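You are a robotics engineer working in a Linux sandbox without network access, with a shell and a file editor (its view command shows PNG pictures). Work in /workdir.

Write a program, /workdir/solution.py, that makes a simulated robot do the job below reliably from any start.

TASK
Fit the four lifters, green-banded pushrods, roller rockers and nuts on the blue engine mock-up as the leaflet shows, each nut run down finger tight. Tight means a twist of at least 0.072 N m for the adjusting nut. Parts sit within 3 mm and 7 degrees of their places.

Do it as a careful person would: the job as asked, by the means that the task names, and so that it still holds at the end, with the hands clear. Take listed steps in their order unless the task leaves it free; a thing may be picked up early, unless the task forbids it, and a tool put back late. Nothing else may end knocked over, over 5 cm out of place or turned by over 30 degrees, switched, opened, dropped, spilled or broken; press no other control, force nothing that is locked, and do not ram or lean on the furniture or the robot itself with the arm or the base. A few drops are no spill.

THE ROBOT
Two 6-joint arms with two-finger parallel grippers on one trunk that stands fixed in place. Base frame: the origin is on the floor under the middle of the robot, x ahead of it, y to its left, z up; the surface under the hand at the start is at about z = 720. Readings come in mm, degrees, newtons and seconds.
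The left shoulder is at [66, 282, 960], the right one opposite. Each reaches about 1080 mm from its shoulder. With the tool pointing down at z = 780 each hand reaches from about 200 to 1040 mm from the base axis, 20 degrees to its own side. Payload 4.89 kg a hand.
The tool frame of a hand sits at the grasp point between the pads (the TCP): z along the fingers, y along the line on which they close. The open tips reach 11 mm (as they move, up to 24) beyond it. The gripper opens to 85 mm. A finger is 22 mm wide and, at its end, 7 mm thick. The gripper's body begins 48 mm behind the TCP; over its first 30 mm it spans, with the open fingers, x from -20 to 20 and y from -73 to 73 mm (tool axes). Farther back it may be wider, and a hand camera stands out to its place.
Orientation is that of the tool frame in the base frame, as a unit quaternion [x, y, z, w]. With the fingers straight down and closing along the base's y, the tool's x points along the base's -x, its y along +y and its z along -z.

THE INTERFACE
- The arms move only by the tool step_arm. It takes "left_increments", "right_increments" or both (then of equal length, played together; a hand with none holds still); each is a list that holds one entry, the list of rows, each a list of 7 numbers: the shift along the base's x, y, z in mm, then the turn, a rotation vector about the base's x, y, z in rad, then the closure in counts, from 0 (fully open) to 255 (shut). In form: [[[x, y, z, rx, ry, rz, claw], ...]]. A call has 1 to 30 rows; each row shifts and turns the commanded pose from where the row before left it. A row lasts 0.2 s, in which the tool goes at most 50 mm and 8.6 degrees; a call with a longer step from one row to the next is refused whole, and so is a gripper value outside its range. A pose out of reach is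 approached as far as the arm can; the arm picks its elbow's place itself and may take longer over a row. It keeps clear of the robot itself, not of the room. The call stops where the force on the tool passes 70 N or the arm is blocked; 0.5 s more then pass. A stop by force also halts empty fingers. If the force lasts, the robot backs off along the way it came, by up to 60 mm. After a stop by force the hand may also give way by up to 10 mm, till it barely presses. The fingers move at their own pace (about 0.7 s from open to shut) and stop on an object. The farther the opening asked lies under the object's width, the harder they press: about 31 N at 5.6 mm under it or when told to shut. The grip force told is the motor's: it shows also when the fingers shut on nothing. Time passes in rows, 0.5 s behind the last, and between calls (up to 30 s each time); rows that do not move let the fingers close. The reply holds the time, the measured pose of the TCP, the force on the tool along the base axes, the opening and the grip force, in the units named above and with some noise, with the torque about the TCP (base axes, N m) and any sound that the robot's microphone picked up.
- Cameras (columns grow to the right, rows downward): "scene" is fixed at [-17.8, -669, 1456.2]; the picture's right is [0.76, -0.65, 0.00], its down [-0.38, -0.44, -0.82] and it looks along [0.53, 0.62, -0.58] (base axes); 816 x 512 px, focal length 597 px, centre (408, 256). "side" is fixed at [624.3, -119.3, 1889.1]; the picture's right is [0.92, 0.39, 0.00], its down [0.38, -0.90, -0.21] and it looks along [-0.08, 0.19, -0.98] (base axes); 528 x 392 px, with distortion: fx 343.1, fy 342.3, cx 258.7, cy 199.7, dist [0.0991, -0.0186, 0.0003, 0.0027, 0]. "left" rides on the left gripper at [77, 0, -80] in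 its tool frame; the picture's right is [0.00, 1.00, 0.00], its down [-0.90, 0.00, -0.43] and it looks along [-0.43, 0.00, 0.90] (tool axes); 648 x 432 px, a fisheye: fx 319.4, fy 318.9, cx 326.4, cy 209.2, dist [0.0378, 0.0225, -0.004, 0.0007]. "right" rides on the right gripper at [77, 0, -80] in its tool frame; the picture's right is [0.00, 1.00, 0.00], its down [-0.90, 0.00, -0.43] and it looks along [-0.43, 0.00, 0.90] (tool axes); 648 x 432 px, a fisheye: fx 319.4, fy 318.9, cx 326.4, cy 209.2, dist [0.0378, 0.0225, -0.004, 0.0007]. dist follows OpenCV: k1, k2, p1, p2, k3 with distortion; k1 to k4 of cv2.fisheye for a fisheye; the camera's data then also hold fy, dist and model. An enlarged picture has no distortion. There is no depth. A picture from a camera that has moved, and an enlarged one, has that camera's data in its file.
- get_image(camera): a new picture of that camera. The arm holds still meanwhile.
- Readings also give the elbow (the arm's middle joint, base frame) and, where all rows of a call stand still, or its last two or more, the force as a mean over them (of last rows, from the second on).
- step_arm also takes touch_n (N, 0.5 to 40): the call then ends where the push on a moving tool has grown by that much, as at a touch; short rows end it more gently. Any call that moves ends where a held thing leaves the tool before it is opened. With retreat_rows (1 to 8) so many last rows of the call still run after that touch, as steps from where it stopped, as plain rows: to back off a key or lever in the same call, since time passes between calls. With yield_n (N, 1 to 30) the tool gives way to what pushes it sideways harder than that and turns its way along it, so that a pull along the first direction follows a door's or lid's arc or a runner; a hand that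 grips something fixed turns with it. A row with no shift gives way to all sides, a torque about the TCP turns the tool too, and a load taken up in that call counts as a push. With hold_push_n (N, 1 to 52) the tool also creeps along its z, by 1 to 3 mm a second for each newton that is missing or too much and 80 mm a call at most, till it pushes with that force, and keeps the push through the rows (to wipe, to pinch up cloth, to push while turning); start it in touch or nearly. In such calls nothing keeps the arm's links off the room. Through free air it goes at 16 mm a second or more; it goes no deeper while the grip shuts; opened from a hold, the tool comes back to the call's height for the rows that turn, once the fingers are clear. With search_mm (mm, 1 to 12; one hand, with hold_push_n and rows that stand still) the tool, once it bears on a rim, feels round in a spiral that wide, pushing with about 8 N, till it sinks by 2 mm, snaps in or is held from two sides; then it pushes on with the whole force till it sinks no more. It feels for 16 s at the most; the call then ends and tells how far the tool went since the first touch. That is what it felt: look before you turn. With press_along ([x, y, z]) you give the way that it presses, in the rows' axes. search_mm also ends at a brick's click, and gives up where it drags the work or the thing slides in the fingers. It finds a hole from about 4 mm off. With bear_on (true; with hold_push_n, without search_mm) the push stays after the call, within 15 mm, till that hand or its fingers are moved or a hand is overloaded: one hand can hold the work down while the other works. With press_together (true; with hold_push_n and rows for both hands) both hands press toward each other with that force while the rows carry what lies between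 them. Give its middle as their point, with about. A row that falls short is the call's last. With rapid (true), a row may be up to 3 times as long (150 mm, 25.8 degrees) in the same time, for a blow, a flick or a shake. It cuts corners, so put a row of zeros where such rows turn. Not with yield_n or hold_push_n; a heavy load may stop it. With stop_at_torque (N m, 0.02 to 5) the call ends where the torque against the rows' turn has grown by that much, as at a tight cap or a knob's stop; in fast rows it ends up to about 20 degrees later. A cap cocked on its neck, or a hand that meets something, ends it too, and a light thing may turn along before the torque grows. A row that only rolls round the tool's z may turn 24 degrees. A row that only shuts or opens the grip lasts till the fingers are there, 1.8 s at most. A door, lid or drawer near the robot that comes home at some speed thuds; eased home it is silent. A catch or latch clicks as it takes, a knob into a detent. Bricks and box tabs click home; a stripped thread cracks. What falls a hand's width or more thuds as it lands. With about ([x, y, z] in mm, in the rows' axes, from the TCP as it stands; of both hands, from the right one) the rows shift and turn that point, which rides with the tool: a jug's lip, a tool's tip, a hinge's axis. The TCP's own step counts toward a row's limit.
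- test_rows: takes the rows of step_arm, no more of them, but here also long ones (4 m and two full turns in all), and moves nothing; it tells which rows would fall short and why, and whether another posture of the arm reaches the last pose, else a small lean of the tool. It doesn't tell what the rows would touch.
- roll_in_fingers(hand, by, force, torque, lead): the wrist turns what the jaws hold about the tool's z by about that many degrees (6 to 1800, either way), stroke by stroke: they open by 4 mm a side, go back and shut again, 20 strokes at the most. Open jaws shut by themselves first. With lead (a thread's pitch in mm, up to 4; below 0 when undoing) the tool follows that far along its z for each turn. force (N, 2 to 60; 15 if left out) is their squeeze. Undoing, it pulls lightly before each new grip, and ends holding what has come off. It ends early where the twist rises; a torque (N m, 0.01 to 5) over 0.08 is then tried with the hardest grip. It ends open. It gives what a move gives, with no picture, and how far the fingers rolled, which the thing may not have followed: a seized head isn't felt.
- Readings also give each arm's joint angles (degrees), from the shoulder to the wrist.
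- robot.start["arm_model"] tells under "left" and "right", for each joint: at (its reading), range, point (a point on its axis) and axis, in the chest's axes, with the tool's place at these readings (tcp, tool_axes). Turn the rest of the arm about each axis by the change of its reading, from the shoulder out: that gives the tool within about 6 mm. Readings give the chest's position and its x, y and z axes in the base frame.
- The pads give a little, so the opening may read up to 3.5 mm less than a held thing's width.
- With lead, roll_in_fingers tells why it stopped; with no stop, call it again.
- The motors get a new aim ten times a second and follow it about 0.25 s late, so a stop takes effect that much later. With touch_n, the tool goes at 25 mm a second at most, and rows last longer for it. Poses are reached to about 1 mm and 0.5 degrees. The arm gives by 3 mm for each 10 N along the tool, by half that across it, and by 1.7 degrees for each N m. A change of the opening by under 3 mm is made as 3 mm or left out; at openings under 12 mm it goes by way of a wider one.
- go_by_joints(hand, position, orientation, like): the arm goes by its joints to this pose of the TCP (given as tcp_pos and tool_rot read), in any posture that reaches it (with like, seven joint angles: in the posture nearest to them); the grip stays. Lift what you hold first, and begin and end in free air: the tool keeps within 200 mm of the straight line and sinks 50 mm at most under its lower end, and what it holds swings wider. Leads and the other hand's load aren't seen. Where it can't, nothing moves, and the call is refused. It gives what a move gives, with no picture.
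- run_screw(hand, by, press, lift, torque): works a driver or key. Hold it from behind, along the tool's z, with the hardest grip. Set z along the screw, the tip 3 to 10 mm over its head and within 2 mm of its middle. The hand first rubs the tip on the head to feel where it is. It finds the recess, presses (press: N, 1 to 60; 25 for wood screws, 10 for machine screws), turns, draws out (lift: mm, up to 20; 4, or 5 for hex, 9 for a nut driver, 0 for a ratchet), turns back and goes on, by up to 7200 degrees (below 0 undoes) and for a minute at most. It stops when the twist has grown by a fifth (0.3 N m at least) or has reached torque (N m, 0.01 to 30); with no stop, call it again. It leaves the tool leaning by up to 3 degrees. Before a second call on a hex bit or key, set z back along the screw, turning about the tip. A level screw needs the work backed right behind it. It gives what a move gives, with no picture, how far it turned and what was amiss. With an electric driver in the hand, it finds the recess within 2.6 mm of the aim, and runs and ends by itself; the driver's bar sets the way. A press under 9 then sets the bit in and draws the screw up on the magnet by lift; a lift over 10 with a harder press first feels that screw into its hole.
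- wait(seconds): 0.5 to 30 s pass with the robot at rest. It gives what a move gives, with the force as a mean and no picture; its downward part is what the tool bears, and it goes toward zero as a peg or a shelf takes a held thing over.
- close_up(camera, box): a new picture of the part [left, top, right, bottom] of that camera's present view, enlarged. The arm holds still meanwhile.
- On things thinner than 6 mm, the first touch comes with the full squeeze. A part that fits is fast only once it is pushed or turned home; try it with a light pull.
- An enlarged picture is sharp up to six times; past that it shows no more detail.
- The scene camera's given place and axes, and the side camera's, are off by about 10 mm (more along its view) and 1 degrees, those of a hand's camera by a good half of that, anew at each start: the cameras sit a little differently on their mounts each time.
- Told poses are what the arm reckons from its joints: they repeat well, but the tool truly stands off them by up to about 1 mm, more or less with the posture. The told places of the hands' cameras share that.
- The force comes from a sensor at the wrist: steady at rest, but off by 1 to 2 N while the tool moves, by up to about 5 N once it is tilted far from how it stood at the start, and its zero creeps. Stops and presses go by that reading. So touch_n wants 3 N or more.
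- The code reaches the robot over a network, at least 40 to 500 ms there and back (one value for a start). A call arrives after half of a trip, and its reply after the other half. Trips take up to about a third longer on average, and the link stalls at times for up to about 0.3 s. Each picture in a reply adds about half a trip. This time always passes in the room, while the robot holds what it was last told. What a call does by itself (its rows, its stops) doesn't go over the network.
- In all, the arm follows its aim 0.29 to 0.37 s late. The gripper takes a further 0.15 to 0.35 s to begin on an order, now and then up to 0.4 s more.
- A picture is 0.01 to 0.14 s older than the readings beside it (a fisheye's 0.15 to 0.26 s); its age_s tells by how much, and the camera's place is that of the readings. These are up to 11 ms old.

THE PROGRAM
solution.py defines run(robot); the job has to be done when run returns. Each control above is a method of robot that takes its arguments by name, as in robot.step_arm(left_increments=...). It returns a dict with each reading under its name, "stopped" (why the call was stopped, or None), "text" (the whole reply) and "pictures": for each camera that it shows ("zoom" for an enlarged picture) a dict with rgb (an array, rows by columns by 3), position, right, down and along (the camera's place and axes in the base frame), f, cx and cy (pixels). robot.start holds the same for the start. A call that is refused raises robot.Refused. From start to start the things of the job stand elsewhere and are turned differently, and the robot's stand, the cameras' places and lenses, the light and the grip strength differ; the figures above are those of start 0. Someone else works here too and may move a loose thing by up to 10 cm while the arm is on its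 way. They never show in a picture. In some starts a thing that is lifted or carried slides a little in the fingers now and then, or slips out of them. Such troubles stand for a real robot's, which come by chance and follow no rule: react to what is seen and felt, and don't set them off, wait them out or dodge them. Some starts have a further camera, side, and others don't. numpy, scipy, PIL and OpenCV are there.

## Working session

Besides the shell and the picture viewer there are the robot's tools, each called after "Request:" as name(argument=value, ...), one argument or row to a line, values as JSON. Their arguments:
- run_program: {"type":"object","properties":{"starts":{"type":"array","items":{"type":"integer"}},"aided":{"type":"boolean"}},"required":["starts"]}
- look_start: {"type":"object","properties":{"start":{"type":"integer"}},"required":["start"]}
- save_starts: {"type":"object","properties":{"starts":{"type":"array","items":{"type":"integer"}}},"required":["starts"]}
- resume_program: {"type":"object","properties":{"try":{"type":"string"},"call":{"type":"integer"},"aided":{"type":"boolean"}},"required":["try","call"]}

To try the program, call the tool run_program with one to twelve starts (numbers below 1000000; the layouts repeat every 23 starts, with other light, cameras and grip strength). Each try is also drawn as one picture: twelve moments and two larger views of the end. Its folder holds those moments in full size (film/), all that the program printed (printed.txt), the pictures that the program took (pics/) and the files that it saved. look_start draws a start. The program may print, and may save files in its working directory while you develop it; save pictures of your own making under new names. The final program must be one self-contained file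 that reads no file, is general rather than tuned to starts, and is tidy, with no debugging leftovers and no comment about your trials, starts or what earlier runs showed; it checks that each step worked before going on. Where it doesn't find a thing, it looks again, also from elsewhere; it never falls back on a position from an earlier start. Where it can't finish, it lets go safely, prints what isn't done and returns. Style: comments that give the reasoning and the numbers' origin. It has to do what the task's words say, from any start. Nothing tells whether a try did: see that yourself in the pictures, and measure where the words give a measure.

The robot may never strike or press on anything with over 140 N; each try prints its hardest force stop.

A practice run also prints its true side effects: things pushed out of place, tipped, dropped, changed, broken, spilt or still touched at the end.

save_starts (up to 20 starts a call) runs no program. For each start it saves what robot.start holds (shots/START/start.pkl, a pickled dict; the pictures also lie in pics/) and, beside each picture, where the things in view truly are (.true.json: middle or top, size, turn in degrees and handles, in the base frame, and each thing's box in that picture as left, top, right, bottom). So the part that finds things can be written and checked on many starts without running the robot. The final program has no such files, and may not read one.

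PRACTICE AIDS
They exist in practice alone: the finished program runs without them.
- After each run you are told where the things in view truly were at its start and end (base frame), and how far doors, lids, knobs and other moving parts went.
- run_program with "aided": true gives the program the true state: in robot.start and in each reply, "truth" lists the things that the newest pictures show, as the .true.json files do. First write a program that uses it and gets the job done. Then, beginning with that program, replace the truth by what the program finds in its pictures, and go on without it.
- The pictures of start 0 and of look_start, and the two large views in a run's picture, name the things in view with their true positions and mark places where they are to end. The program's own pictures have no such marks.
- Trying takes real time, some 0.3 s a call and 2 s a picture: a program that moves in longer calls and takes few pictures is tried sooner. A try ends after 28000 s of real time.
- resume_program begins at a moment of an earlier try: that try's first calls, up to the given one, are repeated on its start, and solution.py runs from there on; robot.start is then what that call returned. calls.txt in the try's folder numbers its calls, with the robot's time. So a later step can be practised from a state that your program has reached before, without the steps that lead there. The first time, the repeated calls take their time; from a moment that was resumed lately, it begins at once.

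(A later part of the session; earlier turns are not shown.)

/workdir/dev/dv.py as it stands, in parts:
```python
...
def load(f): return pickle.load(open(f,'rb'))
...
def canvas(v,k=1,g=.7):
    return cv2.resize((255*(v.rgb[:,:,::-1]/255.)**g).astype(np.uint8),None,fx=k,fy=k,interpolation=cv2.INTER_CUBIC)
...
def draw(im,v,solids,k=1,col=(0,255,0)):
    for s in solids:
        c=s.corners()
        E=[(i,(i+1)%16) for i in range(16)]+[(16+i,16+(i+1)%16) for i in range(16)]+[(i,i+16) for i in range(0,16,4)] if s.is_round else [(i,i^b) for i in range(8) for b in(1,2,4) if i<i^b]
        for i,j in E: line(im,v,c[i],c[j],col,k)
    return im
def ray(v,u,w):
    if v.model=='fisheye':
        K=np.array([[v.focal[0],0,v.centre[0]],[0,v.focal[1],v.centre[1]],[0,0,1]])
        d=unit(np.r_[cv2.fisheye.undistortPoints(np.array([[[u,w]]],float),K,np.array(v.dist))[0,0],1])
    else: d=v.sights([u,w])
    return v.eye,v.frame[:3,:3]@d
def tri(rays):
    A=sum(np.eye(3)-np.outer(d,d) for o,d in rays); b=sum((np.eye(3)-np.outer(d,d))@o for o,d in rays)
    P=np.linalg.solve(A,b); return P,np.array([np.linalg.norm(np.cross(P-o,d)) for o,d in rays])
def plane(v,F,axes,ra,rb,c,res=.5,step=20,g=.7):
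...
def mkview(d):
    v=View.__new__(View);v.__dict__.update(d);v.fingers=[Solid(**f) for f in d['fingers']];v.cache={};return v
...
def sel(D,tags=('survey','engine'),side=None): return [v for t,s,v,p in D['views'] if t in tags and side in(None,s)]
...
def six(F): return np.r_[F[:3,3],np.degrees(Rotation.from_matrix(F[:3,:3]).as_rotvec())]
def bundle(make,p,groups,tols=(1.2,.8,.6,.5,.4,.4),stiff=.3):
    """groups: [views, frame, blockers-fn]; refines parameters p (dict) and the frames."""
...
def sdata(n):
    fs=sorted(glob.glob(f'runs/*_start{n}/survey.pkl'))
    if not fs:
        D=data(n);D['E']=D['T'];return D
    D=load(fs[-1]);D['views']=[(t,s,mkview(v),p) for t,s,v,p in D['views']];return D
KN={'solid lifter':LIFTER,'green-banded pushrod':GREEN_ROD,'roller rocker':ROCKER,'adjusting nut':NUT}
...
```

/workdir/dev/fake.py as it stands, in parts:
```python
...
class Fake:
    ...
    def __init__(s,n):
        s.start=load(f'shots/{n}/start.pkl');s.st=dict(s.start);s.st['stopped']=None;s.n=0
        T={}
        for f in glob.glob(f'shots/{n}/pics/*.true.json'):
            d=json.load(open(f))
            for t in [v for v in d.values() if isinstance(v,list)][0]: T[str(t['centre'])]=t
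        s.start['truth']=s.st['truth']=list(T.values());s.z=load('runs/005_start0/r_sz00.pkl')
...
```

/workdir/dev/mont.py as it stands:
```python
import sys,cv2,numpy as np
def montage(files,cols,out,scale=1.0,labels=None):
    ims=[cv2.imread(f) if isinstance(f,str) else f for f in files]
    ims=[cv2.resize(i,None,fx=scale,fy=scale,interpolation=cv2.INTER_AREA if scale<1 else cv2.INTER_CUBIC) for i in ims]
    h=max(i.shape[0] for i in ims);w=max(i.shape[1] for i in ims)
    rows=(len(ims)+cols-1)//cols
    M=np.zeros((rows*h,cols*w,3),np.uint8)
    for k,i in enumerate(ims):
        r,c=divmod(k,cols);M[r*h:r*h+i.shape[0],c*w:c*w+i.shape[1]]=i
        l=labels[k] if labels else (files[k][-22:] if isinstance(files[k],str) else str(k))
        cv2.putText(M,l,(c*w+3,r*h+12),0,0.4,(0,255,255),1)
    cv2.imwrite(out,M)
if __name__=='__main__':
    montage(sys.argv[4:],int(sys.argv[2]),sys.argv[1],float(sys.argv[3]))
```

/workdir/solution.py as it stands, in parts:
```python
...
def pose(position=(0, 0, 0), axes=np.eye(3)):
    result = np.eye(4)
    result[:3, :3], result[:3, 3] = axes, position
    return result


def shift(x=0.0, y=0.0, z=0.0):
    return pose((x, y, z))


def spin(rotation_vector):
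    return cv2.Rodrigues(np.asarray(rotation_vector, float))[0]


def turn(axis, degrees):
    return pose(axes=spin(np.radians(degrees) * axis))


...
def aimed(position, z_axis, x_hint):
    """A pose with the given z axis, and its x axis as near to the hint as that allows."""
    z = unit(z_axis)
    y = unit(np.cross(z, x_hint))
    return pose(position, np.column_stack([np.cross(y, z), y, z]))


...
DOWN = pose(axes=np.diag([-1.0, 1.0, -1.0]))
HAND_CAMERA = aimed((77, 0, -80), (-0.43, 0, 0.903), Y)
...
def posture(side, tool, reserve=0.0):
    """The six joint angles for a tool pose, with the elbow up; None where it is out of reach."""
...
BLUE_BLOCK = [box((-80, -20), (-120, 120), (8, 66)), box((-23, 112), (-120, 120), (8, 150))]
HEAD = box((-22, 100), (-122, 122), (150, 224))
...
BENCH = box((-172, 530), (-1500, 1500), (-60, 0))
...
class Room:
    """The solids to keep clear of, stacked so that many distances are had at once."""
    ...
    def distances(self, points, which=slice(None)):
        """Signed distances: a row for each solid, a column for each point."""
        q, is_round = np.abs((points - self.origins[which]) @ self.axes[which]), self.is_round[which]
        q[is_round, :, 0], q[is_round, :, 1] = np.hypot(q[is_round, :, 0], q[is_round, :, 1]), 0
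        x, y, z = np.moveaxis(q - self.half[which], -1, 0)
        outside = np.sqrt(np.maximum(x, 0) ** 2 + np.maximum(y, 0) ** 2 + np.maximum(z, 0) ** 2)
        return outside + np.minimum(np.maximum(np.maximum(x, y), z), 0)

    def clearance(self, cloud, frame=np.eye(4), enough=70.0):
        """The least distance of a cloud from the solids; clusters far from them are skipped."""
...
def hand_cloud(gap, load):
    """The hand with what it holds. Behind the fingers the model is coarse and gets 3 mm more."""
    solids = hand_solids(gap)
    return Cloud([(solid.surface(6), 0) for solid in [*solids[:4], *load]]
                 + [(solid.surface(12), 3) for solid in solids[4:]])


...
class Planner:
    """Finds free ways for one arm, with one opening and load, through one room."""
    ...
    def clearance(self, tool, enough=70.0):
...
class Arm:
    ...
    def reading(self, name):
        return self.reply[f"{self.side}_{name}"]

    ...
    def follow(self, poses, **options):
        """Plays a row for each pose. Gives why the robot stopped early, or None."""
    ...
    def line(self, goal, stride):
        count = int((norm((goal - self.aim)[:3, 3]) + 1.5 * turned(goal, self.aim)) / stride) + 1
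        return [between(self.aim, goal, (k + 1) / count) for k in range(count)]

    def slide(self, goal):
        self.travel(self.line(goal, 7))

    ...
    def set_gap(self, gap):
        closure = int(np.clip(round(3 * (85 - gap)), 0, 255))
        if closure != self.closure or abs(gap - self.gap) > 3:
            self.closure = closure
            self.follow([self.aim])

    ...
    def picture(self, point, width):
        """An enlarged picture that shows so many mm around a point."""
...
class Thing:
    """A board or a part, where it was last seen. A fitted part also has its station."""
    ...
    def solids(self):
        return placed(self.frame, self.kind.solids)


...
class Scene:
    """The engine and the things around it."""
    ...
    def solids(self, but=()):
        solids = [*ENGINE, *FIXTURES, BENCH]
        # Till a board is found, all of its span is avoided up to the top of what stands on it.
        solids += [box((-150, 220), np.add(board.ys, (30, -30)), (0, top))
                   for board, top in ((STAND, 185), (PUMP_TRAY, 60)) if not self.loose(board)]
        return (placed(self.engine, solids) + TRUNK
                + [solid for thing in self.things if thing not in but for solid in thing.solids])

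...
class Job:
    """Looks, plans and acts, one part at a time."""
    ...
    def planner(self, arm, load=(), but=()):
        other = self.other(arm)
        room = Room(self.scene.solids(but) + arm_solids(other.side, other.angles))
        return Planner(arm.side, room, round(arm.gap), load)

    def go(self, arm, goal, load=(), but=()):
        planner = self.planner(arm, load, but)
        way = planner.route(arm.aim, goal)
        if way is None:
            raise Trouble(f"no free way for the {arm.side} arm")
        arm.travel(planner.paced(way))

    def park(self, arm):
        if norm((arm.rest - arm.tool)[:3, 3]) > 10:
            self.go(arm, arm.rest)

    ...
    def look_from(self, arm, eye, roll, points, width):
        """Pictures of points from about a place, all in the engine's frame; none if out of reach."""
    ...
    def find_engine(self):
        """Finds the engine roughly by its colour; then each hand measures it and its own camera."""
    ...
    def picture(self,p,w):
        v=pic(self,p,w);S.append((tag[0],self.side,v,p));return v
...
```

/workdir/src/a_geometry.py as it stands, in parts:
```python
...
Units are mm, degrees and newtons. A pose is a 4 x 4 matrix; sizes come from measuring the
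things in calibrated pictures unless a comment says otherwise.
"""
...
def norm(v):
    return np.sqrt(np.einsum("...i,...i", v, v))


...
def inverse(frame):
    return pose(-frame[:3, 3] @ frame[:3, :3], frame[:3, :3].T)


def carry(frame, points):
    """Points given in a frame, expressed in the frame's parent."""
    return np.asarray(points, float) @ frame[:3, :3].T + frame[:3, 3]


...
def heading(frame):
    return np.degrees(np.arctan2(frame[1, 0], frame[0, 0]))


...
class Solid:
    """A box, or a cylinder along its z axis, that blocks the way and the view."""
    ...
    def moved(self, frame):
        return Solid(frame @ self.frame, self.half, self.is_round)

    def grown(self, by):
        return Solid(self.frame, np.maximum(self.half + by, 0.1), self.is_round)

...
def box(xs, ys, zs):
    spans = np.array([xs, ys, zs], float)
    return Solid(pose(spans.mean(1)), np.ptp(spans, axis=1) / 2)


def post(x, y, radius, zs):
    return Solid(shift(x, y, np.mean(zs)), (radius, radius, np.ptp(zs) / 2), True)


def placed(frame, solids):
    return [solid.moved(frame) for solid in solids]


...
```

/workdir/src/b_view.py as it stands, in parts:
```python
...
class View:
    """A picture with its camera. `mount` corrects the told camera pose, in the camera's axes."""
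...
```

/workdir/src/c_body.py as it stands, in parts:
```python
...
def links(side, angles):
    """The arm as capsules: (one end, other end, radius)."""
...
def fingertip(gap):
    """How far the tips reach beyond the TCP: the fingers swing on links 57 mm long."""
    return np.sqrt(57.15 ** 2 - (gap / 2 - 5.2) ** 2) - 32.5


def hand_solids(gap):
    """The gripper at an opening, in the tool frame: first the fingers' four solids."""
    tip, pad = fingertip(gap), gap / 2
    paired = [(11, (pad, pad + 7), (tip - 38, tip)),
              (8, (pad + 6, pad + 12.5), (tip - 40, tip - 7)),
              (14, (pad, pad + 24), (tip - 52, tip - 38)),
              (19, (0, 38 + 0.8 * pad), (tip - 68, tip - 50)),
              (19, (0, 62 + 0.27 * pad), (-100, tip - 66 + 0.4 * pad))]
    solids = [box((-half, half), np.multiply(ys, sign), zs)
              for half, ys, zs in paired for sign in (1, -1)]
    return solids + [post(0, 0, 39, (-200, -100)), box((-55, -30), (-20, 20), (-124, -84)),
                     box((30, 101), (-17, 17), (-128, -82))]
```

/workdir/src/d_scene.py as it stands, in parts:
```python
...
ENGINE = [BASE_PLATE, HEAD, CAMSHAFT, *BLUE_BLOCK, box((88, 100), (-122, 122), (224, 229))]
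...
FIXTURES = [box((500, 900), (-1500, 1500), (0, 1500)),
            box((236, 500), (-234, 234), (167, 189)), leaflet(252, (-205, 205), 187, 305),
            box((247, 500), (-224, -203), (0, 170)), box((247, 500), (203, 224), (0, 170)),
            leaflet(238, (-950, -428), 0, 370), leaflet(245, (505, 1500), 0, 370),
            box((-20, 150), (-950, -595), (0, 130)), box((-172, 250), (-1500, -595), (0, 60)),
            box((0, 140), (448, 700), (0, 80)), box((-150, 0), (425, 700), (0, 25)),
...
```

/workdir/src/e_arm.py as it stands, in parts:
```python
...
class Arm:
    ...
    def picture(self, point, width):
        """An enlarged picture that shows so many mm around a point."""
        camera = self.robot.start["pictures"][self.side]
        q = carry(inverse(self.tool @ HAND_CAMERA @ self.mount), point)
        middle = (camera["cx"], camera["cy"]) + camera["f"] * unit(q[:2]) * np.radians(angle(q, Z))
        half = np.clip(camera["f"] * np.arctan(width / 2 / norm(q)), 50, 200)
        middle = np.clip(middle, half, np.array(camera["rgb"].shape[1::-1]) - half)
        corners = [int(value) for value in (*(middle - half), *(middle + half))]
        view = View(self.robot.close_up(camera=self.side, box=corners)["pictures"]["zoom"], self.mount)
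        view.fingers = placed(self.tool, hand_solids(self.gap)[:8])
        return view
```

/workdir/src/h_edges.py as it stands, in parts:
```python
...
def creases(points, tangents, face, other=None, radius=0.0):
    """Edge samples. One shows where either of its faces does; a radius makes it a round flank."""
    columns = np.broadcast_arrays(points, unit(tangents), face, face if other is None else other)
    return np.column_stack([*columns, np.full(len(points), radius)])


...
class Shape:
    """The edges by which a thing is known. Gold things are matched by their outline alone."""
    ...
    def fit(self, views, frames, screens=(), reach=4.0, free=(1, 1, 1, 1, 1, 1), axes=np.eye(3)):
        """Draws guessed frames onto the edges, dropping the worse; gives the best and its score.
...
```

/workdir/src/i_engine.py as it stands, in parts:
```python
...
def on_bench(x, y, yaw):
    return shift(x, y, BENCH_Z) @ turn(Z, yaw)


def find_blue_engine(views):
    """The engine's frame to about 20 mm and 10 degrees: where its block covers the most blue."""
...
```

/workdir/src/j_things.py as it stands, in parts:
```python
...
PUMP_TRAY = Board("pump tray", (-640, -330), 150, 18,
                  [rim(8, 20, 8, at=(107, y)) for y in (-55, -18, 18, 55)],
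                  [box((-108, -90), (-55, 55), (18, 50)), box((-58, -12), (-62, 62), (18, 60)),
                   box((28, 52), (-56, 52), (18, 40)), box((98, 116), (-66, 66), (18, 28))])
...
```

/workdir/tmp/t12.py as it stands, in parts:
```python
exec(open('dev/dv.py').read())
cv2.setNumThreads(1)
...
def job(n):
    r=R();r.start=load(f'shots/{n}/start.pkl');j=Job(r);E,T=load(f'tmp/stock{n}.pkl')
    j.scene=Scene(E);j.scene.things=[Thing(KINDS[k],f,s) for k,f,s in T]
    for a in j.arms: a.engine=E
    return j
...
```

```bash
cd /workdir && cat > tmp/t14.py <<'E'
exec(open('dev/dv.py').read())
cv2.setNumThreads(1)
A={}
for n in range(23):
    if n in NS or n==0: D=sdata(n);T=D['truth'];E=D['E']
    else:
        T={}
        for f in glob.glob(f'shots/{n}/pics/*.true.json'):
            for t in [v for v in json.load(open(f)).values() if isinstance(v,list)][0]: T[str(t['centre'])]=t
        T=list(T.values());E,_=find_blue_engine([View(p) for p in load(f'shots/{n}/start.pkl')['pictures'].values()])
        e=six(E)
        if abs(e[5])<20: E=on_bench(18+50*round((e[0]-18)/50),20+50*round((e[1]-20)/50),0)
    A[n]=E,T
    o=[]
    for t in T:
        p=carry(inverse(E),t['centre'])
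        if p[0]>105 and abs(p[1])<200 and t['name'] in KN: o.append(f"{KN[t['name']].name[:3]}{p.round().astype(int).tolist()}y{t['yaw']-heading(E):.0f}t{t['tilt']:.0f}".replace(' ',''))
    print(n,six(E)[[0,1,5]].round().astype(int),sum(t['name'] in KN for t in T),*o)
pickle.dump(A,open('tmp/truths.pkl','wb'))
print(set(t['name'] for E,T in A.values() for t in T))
E
python tmp/t14.py
```

```text
0 [518  20   0] 16 roc[188,-75,20]y163t45 roc[195,-181,20]y137t45
1 [ 568 -230    0] 16 lif[168,158,25]y-3t0 roc[187,27,19]y134t45 nut[206,-123,8]y-29t90 nut[167,-144,8]y-35t90
2 [518  20   0] 16 lif[154,194,25]y-145t0 roc[183,2,19]y133t45 nut[114,-167,8]y-105t90
3 [568  70   0] 16 lif[156,186,25]y-28t0 roc[163,-138,19]y-30t45 roc[180,-43,19]y34t45
4 [518  20   0] 16
5 [ 568 -130    0] 16 roc[175,-184,19]y46t45 nut[161,-75,8]y171t90
6 [ 568 -230    0] 16 lif[161,137,25]y80t0 nut[138,-149,8]y-22t89
7 [ 668 -130    0] 16 roc[168,-70,19]y-61t45 roc[162,-13,19]y26t45
8 [618 -30   0] 16
9 [705  27  45] 16 roc[206,0,17]y-108t155 roc[162,-181,19]y-131t45
10 [ 568 -230    0] 16 roc[189,-175,19]y3t45 roc[169,-121,13]y22t90
11 [518 120   0] 16 roc[214,-33,19]y-150t45 lif[197,81,25]y76t0
12 [568 -30   0] 16 lif[164,145,25]y113t0 lif[180,80,25]y38t0 nut[137,-66,13]y97t101 nut[192,-189,8]y-119t90
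13 [ 668 -430    0] 16 roc[156,-127,19]y100t45
14 [568  70   0] 16 roc[187,-176,19]y-103t45
15 [ 618 -180    0] 16
16 [568 -30   0] 16 roc[159,-60,19]y-48t45
17 [ 518 -180    0] 16 roc[181,-180,19]y-16t45 roc[201,-17,19]y-128t45 nut[198,-122,8]y-137t90
18 [568 170   0] 16 lif[177,199,25]y-47t0 roc[199,-164,19]y76t45
19 [518  20   0] 16
20 [ 518 -280    0] 16 roc[170,-111,19]y-83t45 lif[160,103,25]y36t0 nut[153,-55,8]y172t89
21 [618  20   0] 16 roc[209,-43,19]y-149t45 lif[151,160,25]y116t0 roc[222,-177,19]y-119t45
22 [518  20   0] 16 lif[143,164,25]y-82t0 roc[216,-196,19]y113t45
{'solid lifter', 'roller rocker', 'adjusting nut', 'green-banded pushrod'}
```

```bash
cd /workdir && cat > dev/e10.py <<'E'

import pickle,time
def vd(v): return dict(v.__dict__,fingers=[f.__dict__ for f in v.fingers],cache={})
def run(robot):
    j=Job(robot);j.find_engine();L,R=j.arms;S=[];E=j.scene.engine
    # the canyon
    for eye,roll,pts in (((175,-330,200),90,[(175,0,100),(110,-120,80),(240,-220,150)]),((60,-330,300),60,[(240,-220,150),(240,100,170)]),((215,-300,330),90,[(110,-60,120)]),((40,-480,330),0,[(40,-500,30)]),((40,-330,230),-90,[(40,-500,30)])):
        S+=[('c',v,None,None) for v in j.look_from(R,eye,roll,pts,300)]
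    j.park(R)
    P=np.array([480,130,1130.])
    j.go(L,pose(P)@DOWN)
    cam=aimed(P+(0,-330,170),(0,330,-50),X);tool=cam@inverse(HAND_CAMERA)
    best=None
    for az in range(-60,61,10):
      for r in range(0,360,30):
        d=spin(np.radians(az)*Z)@np.array([0,360,0.]);tool=aimed(P+(0,0,110)-d,d,X)@turn(Z,r)@inverse(HAND_CAMERA)
        c=j.planner(R).clearance(tool) if posture('right',tool,5) is not None else -9
        if c>40 and best is None: best=(tool,az)
    j.go(R,best[0])
    for yaw,gaps in ((0,(85,)),(90,(85,40,0))):
        j.go(L,pose(P)@turn(Z,best[1]+yaw)@DOWN)
        for g in gaps:
            L.set_gap(g);S.append(('h',R.picture(P+(0,0,70),260),L.tool,L.gap))
        S.append(('w',R.picture(P+(0,0,190),420),L.tool,L.angles))
    pickle.dump(dict(E=R.engine,S=[(t,vd(v),a,b) for t,v,a,b in S]),open('hand.pkl','wb'))
E
cat src/*.py dev/e10.py > solution.py
```

```text
(no output)
```

Request:
run_program(
  starts=[0],
  aided=true,
)

```text
start 0: the program ran to its end; ended at 123 s after 55 calls; force stops 0; side effects: none; picture: runs/017_start0/film.png
truly, at the start (base frame, mm): solid lifter middle [396.0, 212.0, 731.0], turned -102.0 degrees; green-banded pushrod middle [620.0, 316.0, 809.0], turned -93.0 degrees; roller rocker middle [611.0, -148.0, 741.0], turned 92.0 degrees; solid lifter middle [362.0, 354.0, 745.0], turned 62.0 degrees; green-banded pushrod middle [615.0, 220.0, 809.0], turned -93.0 degrees; roller rocker middle [480.0, -376.0, 739.0], turned 15.0 degrees; solid lifter middle [586.0, 353.0, 745.0], turned 37.0 degrees; green-banded pushrod middle [685.0, 313.0, 809.0], turned -93.0 degrees; roller rocker middle [706.0, -55.0, 739.0], turned 163.0 degrees; solid lifter middle [439.0, 310.0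, 745.0], turned -71.0 degrees; green-banded pushrod middle [682.0, 265.0, 809.0], turned -93.0 degrees; roller rocker middle [713.0, -161.0, 739.0], turned 137.0 degrees; adjusting nut middle [382.0, -144.0, 728.0], turned -13.0 degrees; adjusting nut middle [697.0, -304.0, 728.0], turned -57.0 degrees; adjusting nut middle [416.0, -310.0, 740.0], turned -107.0 degrees; adjusting nut middle [650.0, -342.0, 728.0], turned -44.0 degrees
truly, at the end (base frame, mm): solid lifter middle [396.0, 212.0, 731.0], turned -102.0 degrees; green-banded pushrod middle [620.0, 316.0, 809.0], turned -93.0 degrees; roller rocker middle [611.0, -148.0, 741.0], turned 92.0 degrees; solid lifter middle [362.0, 354.0, 745.0], turned 62.0 degrees; green-banded pushrod middle [615.0, 220.0, 809.0], turned -93.0 degrees; roller rocker middle [480.0, -376.0, 739.0], turned 15.0 degrees; solid lifter middle [586.0, 353.0, 745.0], turned 37.0 degrees; green-banded pushrod middle [685.0, 313.0, 809.0], turned -93.0 degrees; roller rocker middle [706.0, -55.0, 739.0], turned 163.0 degrees; solid lifter middle [439.0, 310.0, 745.0], turned -71.0 degrees; green-banded pushrod middle [682.0, 265.0, 809.0], turned -93.0 degrees; roller rocker middle [713.0, -161.0, 739.0], turned 137.0 degrees; adjusting nut middle [382.0, -144.0, 728.0], turned -13.0 degrees; adjusting nut middle [697.0, -304.0, 728.0], turned -57.0 degrees; adjusting nut middle [416.0, -310.0, 740.0], turned -107.0 degrees; adjusting nut middle [650.0, -342.0, 728.0], turned -44.0 degrees
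```

```bash
cd /workdir && cat dev/mont.py && cat > tmp/t15.py <<'E'
exec(open('dev/dv.py').read())
D=load('runs/017_start0/hand.pkl');S=[(t,mkview(v),a,b) for t,v,a,b in D['S']];E=D['E']
H=[draw(canvas(v,1,.5),v,placed(a,hand_solids(b))) for t,v,a,b in S if t=='h']
W=[draw(canvas(v,1,.5),v,placed(a,hand_solids(85)[-3:])+[Solid(aimed((p+q)/2,q-p,(.3,.5,.7)),(r,r,norm(q-p)/2),True) for p,q,r in links('left',b)]) for t,v,a,b in S if t=='w']
cv2.imwrite('tmp/a.png',np.vstack([np.hstack(H[:2]+W[:1]),np.hstack(H[2:]+W[1:])]))
E0,T=load('tmp/stock0.pkl');F=[f for k,f,s in T if k=='pump tray'][0]
C=[draw(canvas(v,1,.6),v,placed(E,ENGINE[:8]+FIXTURES[1:5])+placed(F,PUMP_TRAY.solids)) for t,v,a,b in S if t=='c'];print(len(C))
C+=[0*C[0]]*(8-len(C))
cv2.imwrite('tmp/b.png',cv2.resize(np.vstack([np.hstack(C[:4]),np.hstack(C[4:])]),None,fx=.75,fy=.75,interpolation=cv2.INTER_AREA))
E
python tmp/t15.py
```

```text
import sys,cv2,numpy as np
def montage(files,cols,out,scale=1.0,labels=None):
    ims=[cv2.imread(f) if isinstance(f,str) else f for f in files]
    ims=[cv2.resize(i,None,fx=scale,fy=scale,interpolation=cv2.INTER_AREA if scale<1 else cv2.INTER_CUBIC) for i in ims]
    h=max(i.shape[0] for i in ims);w=max(i.shape[1] for i in ims)
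    rows=(len(ims)+cols-1)//cols
    M=np.zeros((rows*h,cols*w,3),np.uint8)
    for k,i in enumerate(ims):
        r,c=divmod(k,cols);M[r*h:r*h+i.shape[0],c*w:c*w+i.shape[1]]=i
        l=labels[k] if labels else (files[k][-22:] if isinstance(files[k],str) else str(k))
        cv2.putText(M,l,(c*w+3,r*h+12),0,0.4,(0,255,255),1)
    cv2.imwrite(out,M)
if __name__=='__main__':
    montage(sys.argv[4:],int(sys.argv[2]),sys.argv[1],float(sys.argv[3]))
8
```

View /workdir/tmp/a.png

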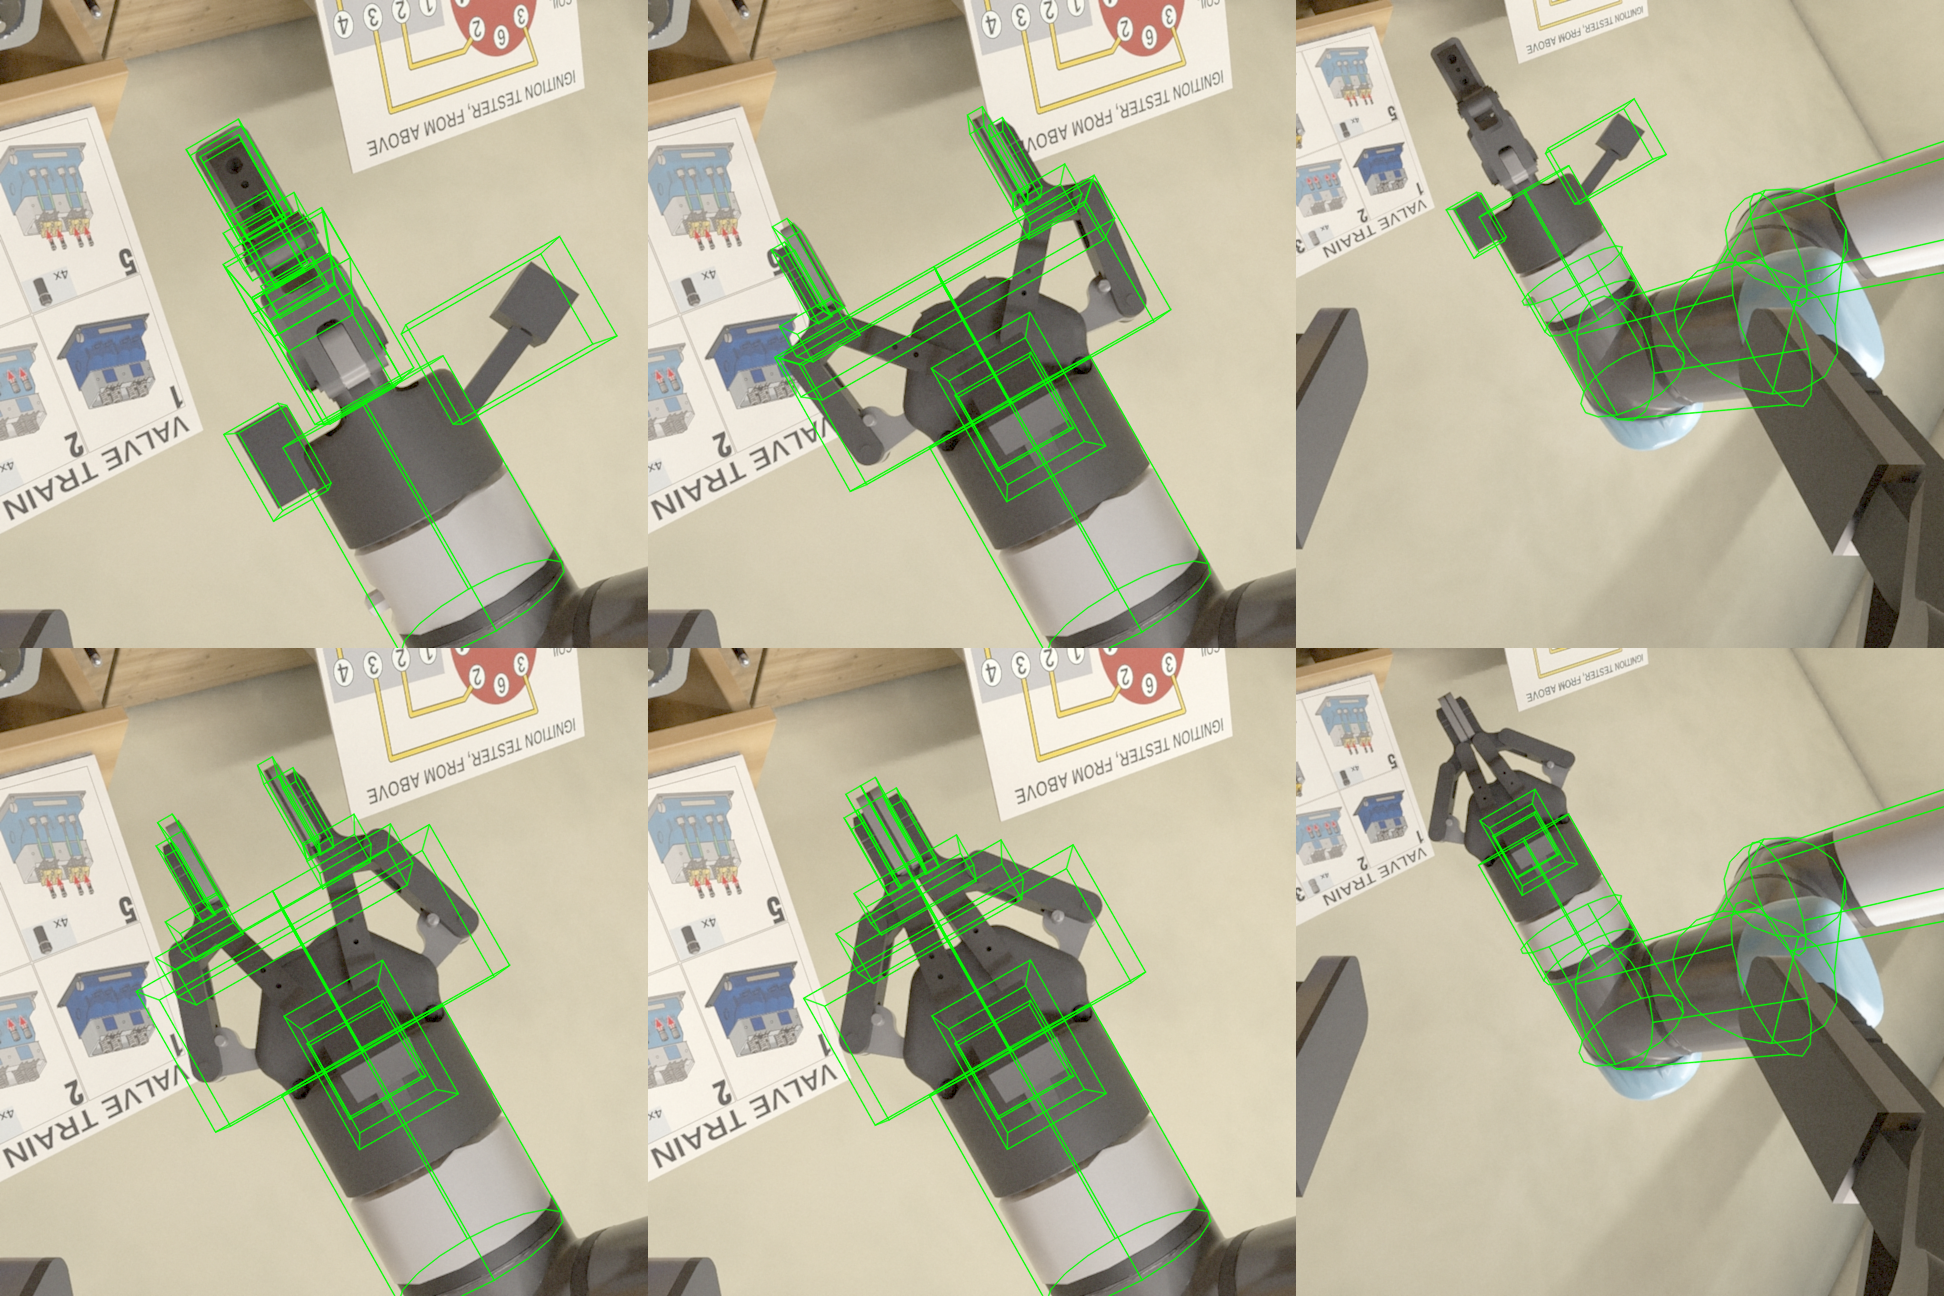

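View /workdir/tmp/b.png

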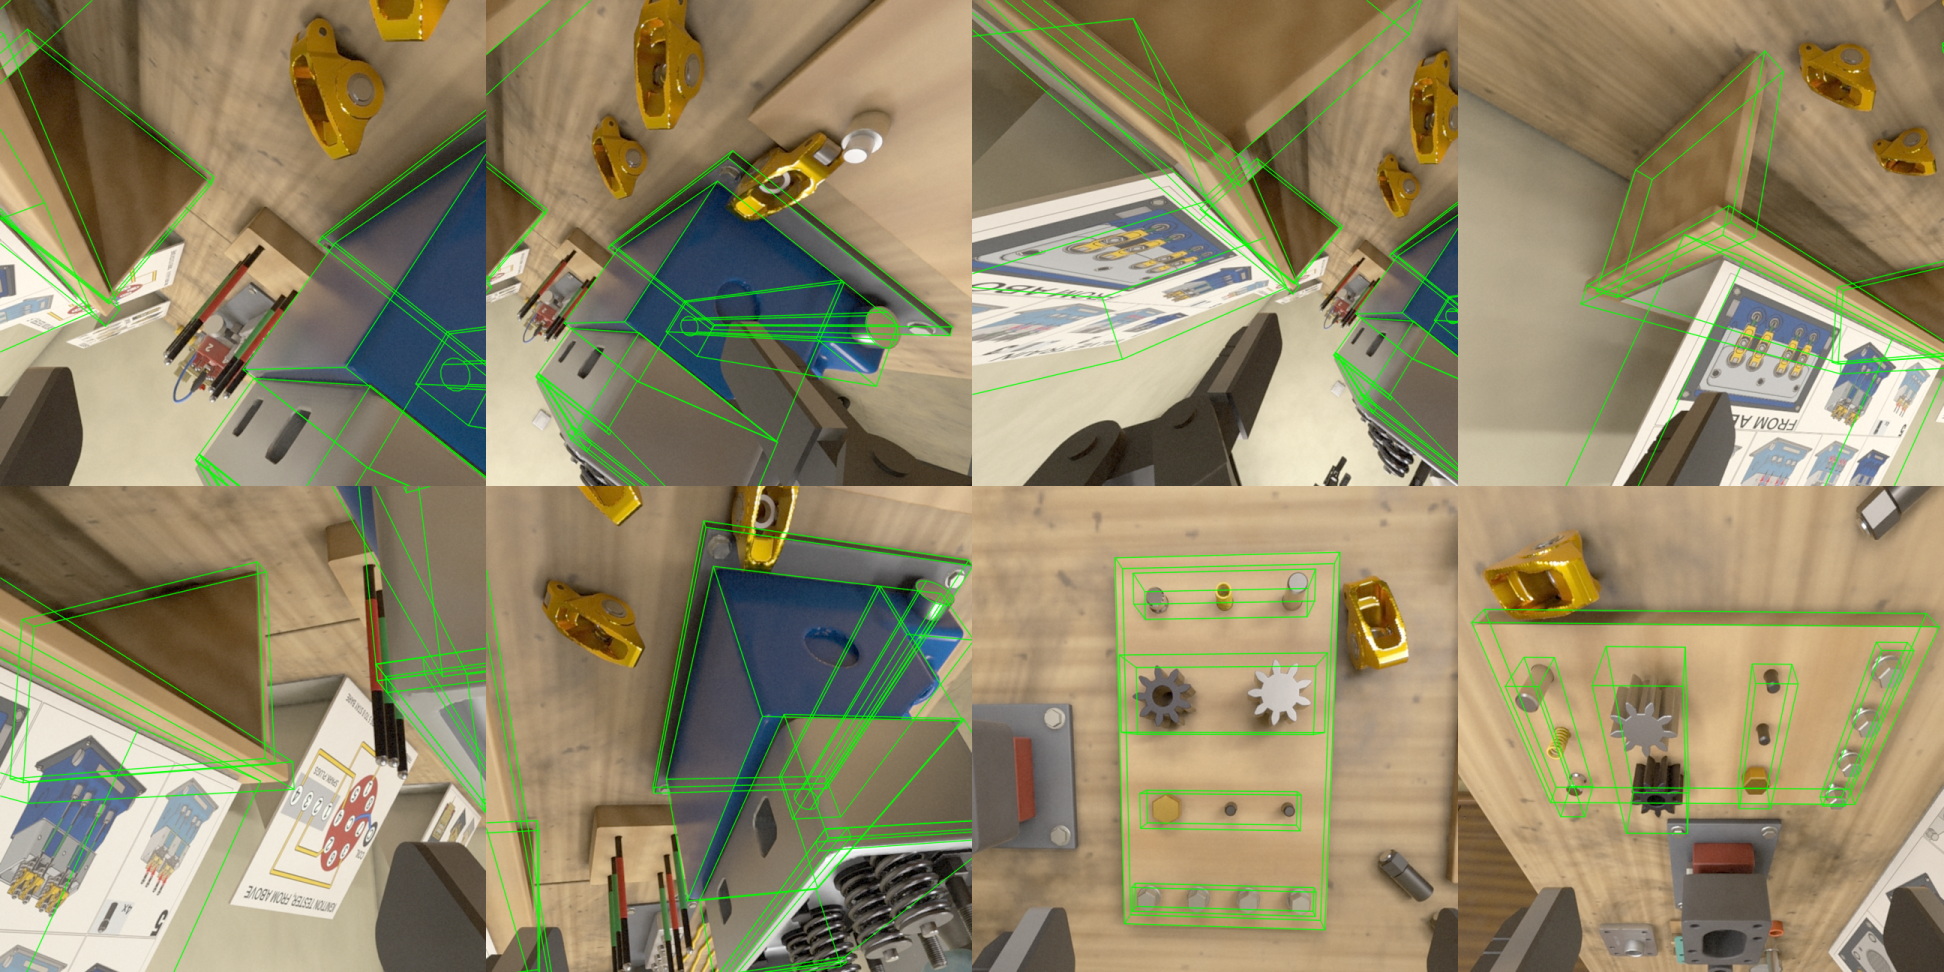

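```bash
cd /workdir && cat > tmp/t16.py <<'E'
exec(open('dev/dv.py').read())
D=load('runs/017_start0/hand.pkl');S=[(t,mkview(v),a,b) for t,v,a,b in D['S']];E=D['E']
t,v,a,b=[s for s in S if s[0]=='h'][0];print(carry(inverse(a),v.eye))
A=plane(v,a,(0,2),(-70,115),(-200,25),0,.3,20,.5)
E0,T=load('tmp/stock0.pkl');F=[f for k,f,s in T if k=='pump tray'][0]
V=[v for t,v,a,b in S if t=='c']
F,sc=PUMP_TRAY.shape.fit(V[-2:],F);print(sc,six(inverse(E)@F))
for nm,p,q in (('lgear',(1280,693),(1643,727)),('dgear',(1162,696),(1657,800)),('piston',(1297,582),(1530,699)),('spring',(1223,591),(1556,753)),('plug',(1165,808),(1756,785)),('pin',(1288,810),(1772,687)),('pin2',(1230,809),(1764,738)),('cup',(1155,597),(1575,787)),('bolt',(1302,901),(1885,671))):
    P,r=tri([ray(V[-2],(p[0]-972)/.75,(p[1]-486)/.75),ray(V[-1],(q[0]-1458)/.75,(q[1]-486)/.75)]);print(nm,carry(inverse(F),P),r[0].round(1))
def mk(p):
    L=lambda a,b,n:creases(np.linspace(a,b,n),np.subtract(b,a),Z,-Z)
    return Shape(L((p['x'],-220,p['z0']),(p['x'],220,p['z0']),40),L((p['x'],-220,p['z1']),(p['x'],220,p['z1']),40),
      L((245,-p['y'],p['z0']),(400,-p['y'],p['z0']),12),L((245,-p['y'],p['z1']),(400,-p['y'],p['z1']),12),L((245,p['y'],p['z1']),(400,p['y'],p['z1']),12),
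      *[L((p['xs'],s*p[k],10),(p['xs'],s*p[k],120),12) for s in(1,-1) for k in('y0','y1')],
      L((p['xb'],-p['yb'],15),(p['xb'],-p['yb'],140),12),L((p['xb'],-110,p['zb']),(p['xb'],110,p['zb']),20),L((p['xb'],p['yb'],15),(p['xb'],p['yb'],140),12),
      L((p['xh'],-110,p['zh']),(p['xh'],110,p['zh']),20),L((p['xh'],-p['yh'],160),(p['xh'],-p['yh'],220),8),L((p['xh'],p['yh'],160),(p['xh'],p['yh'],220),8),
      L((p['xl'],-190,p['zl']),(p['xl'],190,p['zl']),30))
W=V[:6]+sel(sdata(0),('survey',))
bundle(mk,dict(x=239,z0=169,z1=187,y=230,xs=250,y0=204,y1=221,xb=111,yb=119,zb=149,xh=99,yh=121,zh=229,xl=254,zl=188),[[W,E,lambda F:placed(F,[s.grown(-4) for s in ENGINE[1:5]+FIXTURES[1:3]])]],(3,3,2,2,1.5,1,1,.8,.8))
cv2.imwrite('tmp/a.png',A)
E
python tmp/t16.py
```

```text
[  -6.27 -349.15 -106.86]
0.7352486033222271 [  40.72 -495.42    0.67    0.04   -0.06    0.04]
lgear [-34.8   35.32  57.65] 0.1
dgear [-34.35 -38.24  46.78] 0.5
piston [-100.38   44.83   45.08] 1.4
spring [-98.94  -0.06  39.52] 0.6
plug [ 39.9  -40.67  28.65] 0.4
pin [39.83 44.46 30.5 ] 0.1
pin2 [40.11  4.83 28.71] 0.4
cup [-100.34  -45.6    27.05] 0.6
bolt [103.34  55.44  31.05] 0.5
3 0.62 3 0.728 2 0.774 2 0.875 1.5 0.902 1 0.853 1 0.854 0.8 0.822 0.8 0.822 {'x': 238.7, 'z0': 168.33, 'z1': 181.13, 'y': 228.69, 'xs': 249.79, 'y0': 214.13, 'y1': 214.13, 'xb': 109.06, 'yb': 116.1, 'zb': 151.65, 'xh': 94.43, 'yh': 116.3, 'zh': 234.2, 'xl': 261.11, 'zl': 186.68}
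```

View /workdir/tmp/a.png

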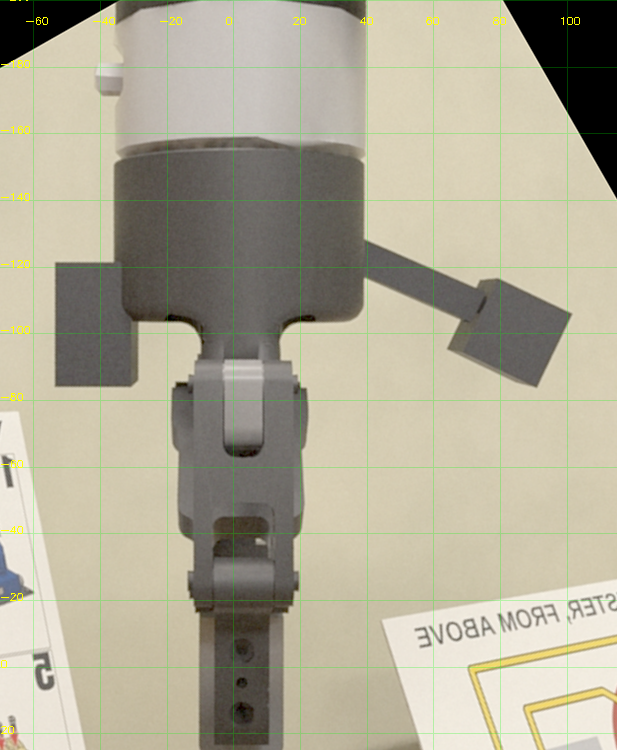

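```bash
cd /workdir && python - <<'E'
s=open('src/c_body.py').read()
a=s.index('def hand_solids')
s=s[:a]+'''def bar(a, b, half_width, half_thickness, across=X):
    a, b = np.asarray(a, float), np.asarray(b, float)
    return Solid(aimed((a + b) / 2, b - a, across), (half_width, half_thickness, norm(b - a) / 2))


def hand_solids(gap):
    """The gripper at an opening, in the tool frame; the first four solids are the fingers' ends."""
    tip, pad = fingertip(gap), gap / 2
    crank = 0.58 - np.arcsin((pad - 5.2) / 57.15)
    inner, outer = np.array([0, pad + 7.5, tip - 44.5]), np.array([0, pad + 25.5, tip - 51])
    knuckle = np.array([0, 30.6 + 31.7 * np.cos(crank), -83.5 + 31.7 * np.sin(crank)])
    finger = [box((-11, 11), (pad, pad + 7), (tip - 38, tip)),
              box((-8, 8), (pad + 6, pad + 12.5), (tip - 40, tip - 7)),
              bar(inner, outer, 13.5, 6.5), bar((0, 13.2, -77.5), inner + 5 * Z, 19.5, 6),
              bar(outer, knuckle, 13.5, 7), bar((0, 30.6, -83.5), knuckle, 6, 9),
              *[Solid(pose(pin) @ turn(Y, 90), (7, 7, 13.5), True) for pin in (outer, knuckle)]]
    return [solid.moved(turn(Z, side)) for solid in finger for side in (0, 180)] + [
        box((-19.5, 19.5), (-24, 24), (-66, -48)), box((-19.5, 19.5), (-40, 40), (-104, -66)),
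        post(0, 0, 37.5, (-150, -104)), post(0, 0, 38, (-200, -150)), box((-44, -36), (-5, 5), (-182, -171)),
        box((-53, -30), (-18, 18), (-121, -85)), bar((36, 0, -123), (72, 0, -104), 8, 6, Y),
        box((-16, 16), (-13, 13), (-30, -3)).moved(HAND_CAMERA)]
'''
open('src/c_body.py','w').write(s)
s=open('src/e_arm.py').read()
s=s.replace("hand_solids(self.gap)[:8]","hand_solids(self.gap)[:10]")
open('src/e_arm.py','w').write(s)
E
cat > tmp/t15.py <<'E'
exec(open('dev/dv.py').read())
D=load('runs/017_start0/hand.pkl');S=[(t,mkview(v),a,b) for t,v,a,b in D['S']];E=D['E']
M=sdata(0)['mounts']['left'];print(six(M),carry(inverse(HAND_CAMERA@M),(79.8,0,-100.4)),carry(inverse(HAND_CAMERA),(79.8,0,-100.4)))
print(np.array([six(m)[:3] for n in NS for m in load(f'tmp/cal{n}.pkl')['mounts'].values()]).std(0))
H=[draw(canvas(v,1,.5),v,placed(a,hand_solids(b))) for t,v,a,b in S if t=='h']
cv2.imwrite('tmp/a.png',np.hstack([h[80:520,120:620] for h in H]))
E
python tmp/t15.py
```

```text
[ 4.73  1.04 -2.99  0.3   0.11  0.34] [ -4.67   5.14 -16.67] [  0.     6.24 -19.62]
[3.25 2.84 6.6 ]
```

View /workdir/tmp/a.png

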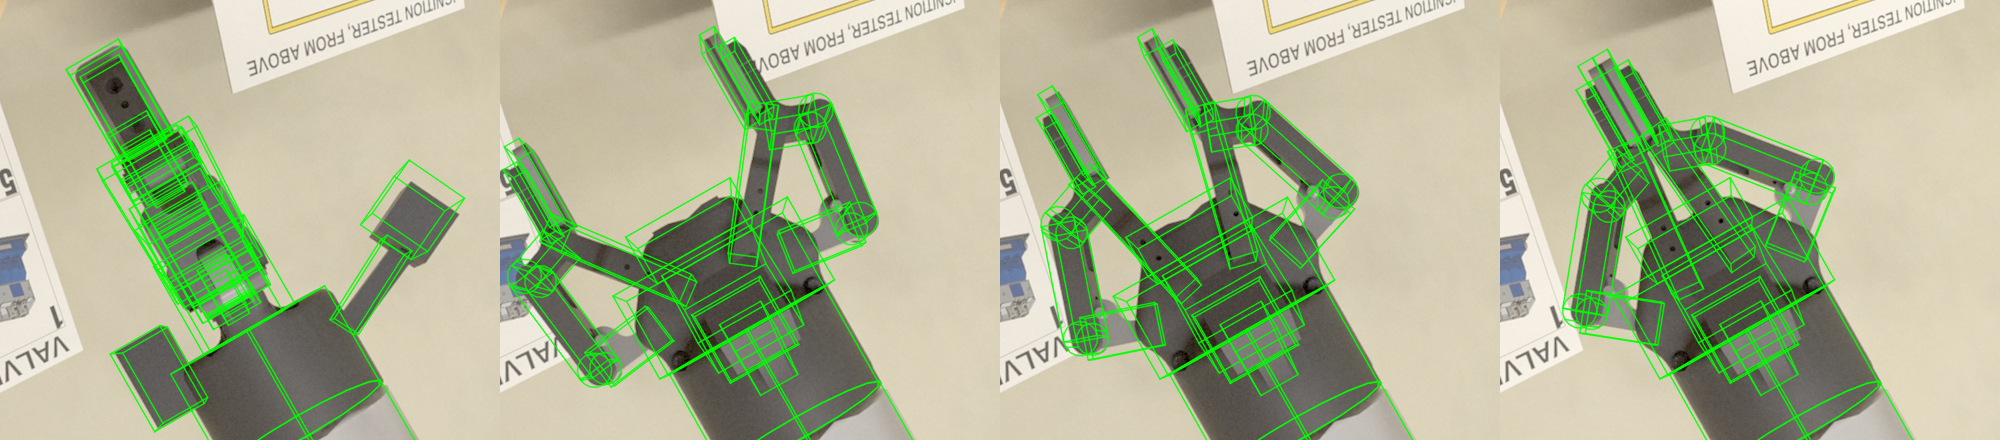

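```bash
cd /workdir && sed -i 's/box((-16, 16), (-13, 13), (-30, -3)).moved(HAND_CAMERA)/box((-16, 16), (-5, 18), (-31, -8)).moved(HAND_CAMERA)/' src/c_body.py && cat > dev/e11.py <<'E'

np.set_printoptions(precision=1,suppress=True)
def TESTS():
    T=lambda p,yaw,lean=0:pose(p)@turn(X,lean)@turn(Z,yaw)@DOWN
    return [('bench',T((-150,-60,40),0),-Z,25,BENCH),('shelf',T((214,-100,197),0),X,25,FIXTURES[1]),('head',T((124,-60,238),180),-X,25,HEAD),
     ('headtop',T((93,-60,268),180),-Z,25,ENGINE[5]),('headside',T((60,-146,238),90),Y,25,HEAD),
     ('block',T((136,-128,110),180,60),-X,25,BLUE_BLOCK[1]),('blockside',T((60,-165,120),180,70),Y,30,BLUE_BLOCK[1]),
     ('cam',T((122,-207,77),180),X,30,FIXTURES[1]),('box',T((168,-207,77),0),X,28,FIXTURES[1]),('body',T((180,-165,64),90),X,30,FIXTURES[1]),
     ('headfront',T((-48,0,225),0),X,25,HEAD),('fork',T((-64,-55,242),0),X,35,ENGINE[12])]
def run(robot):
    j=Job(robot);j.find_engine();L,R=j.arms;E=R.engine;j.park(L);R.set_gap(0)
    j.scene.things=[Thing(PUMP_TRAY,E@shift(40,-495))]
    for name,t,d,far,s in TESTS():
        try: j.go(R,E@t)
        except Trouble: print(name,'no way');continue
        st=R.follow(R.line(shift(*far*d)@R.aim,1.2),touch_n=4)
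        R.follow([R.aim]*3);f=R.reading('ft_force')
        cl=hand_cloud(0,());dd=Room([s]).distances(carry(inverse(on_bench(518,20,0))@R.tool,cl.points))[0]
        print(name,bool(st),round(dd.min(),1),round(norm(np.array(f))),end='; ')
        R.slide(E@t)
    print(E[:3,3])
E
cat src/*.py dev/e11.py > solution.py; python - <<'E'
exec(open('solution.py').read())
E=on_bench(518,20,0);sc=Scene(E);sc.things=[Thing(PUMP_TRAY,E@shift(40,-495))];p=Planner('right',Room(sc.solids()),0)
print([(n,round(float(p.clearance(E@t)))) for n,t,d,f,s in TESTS()],ENGINE[12].frame[:3,3])
E
```

```text
Traceback (most recent call last):
  File "<stdin>", line 3, in <module>
OverflowError: cannot convert float infinity to integer
```

```bash
cd /workdir && python - <<'E'
exec(open('solution.py').read())
E=on_bench(518,20,0);sc=Scene(E);sc.things=[Thing(PUMP_TRAY,E@shift(40,-495))];p=Planner('right',Room(sc.solids()),0)
print([(n,round(float(p.clearance(E@t)),0)) for n,t,d,f,s in TESTS()],ENGINE[12].frame[:3,3])
import pickle;m=pickle.load(open('shots/0/start.pkl','rb'))['arm_model']['right'];print([j['range'] for j in m['joints']] if 'joints' in m else m.keys())
for n,t,d,f,s in TESTS()[:4]: print(posture('right',E@t))
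E
```

```text
[('bench', 16.0), ('shelf', 11.0), ('head', 13.0), ('headtop', 15.0), ('headside', 13.0), ('block', -inf), ('blockside', 20.0), ('cam', -inf), ('box', 12.0), ('body', 13.0), ('headfront', 10.0), ('fork', 15.0)] [-14. -55. 224.]
dict_keys(['at', 'range', 'point', 'axis', 'slides', 'tcp', 'tool_axes'])
[ 35.1  25.1 125.9 151.   90.   35.1]
[ 16.6  39.6  69.6 109.1  90.   16.6]
[  22.    29.9   79.3  109.1   90.  -158. ]
[  23.    25.2   81.8  107.    90.  -157. ]
```

```bash
cd /workdir && sed -i "s/T((122,-207,77),180)/T((122,-207,77),190)/; s/('block',T((136,-128,110),180,60)/('block',pose((136,-128,110))@turn(Z,12)@T((0,0,0),180,60)/" dev/e11.py && cat src/*.py dev/e11.py > solution.py && python - <<'E'
exec(open('solution.py').read())
E=on_bench(518,20,0);sc=Scene(E);sc.things=[Thing(PUMP_TRAY,E@shift(40,-495))];p=Planner('right',Room(sc.solids()),0)
print([(n,round(float(p.clearance(E@t)),0)) for n,t,d,f,s in TESTS()][5:8])
import pickle;m=pickle.load(open('shots/0/start.pkl','rb'))['arm_model']['right'];print(m['range'])
E
```

```text
[('block', -13.0), ('blockside', 20.0), ('cam', -inf)]
[[-170.0, 170.0], [-95.0, 112.0], [0.0, 0.0], [2.0, 164.0], [-66.0, 273.0], [-170.0, 170.0], [-175.0, 175.0]]
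```

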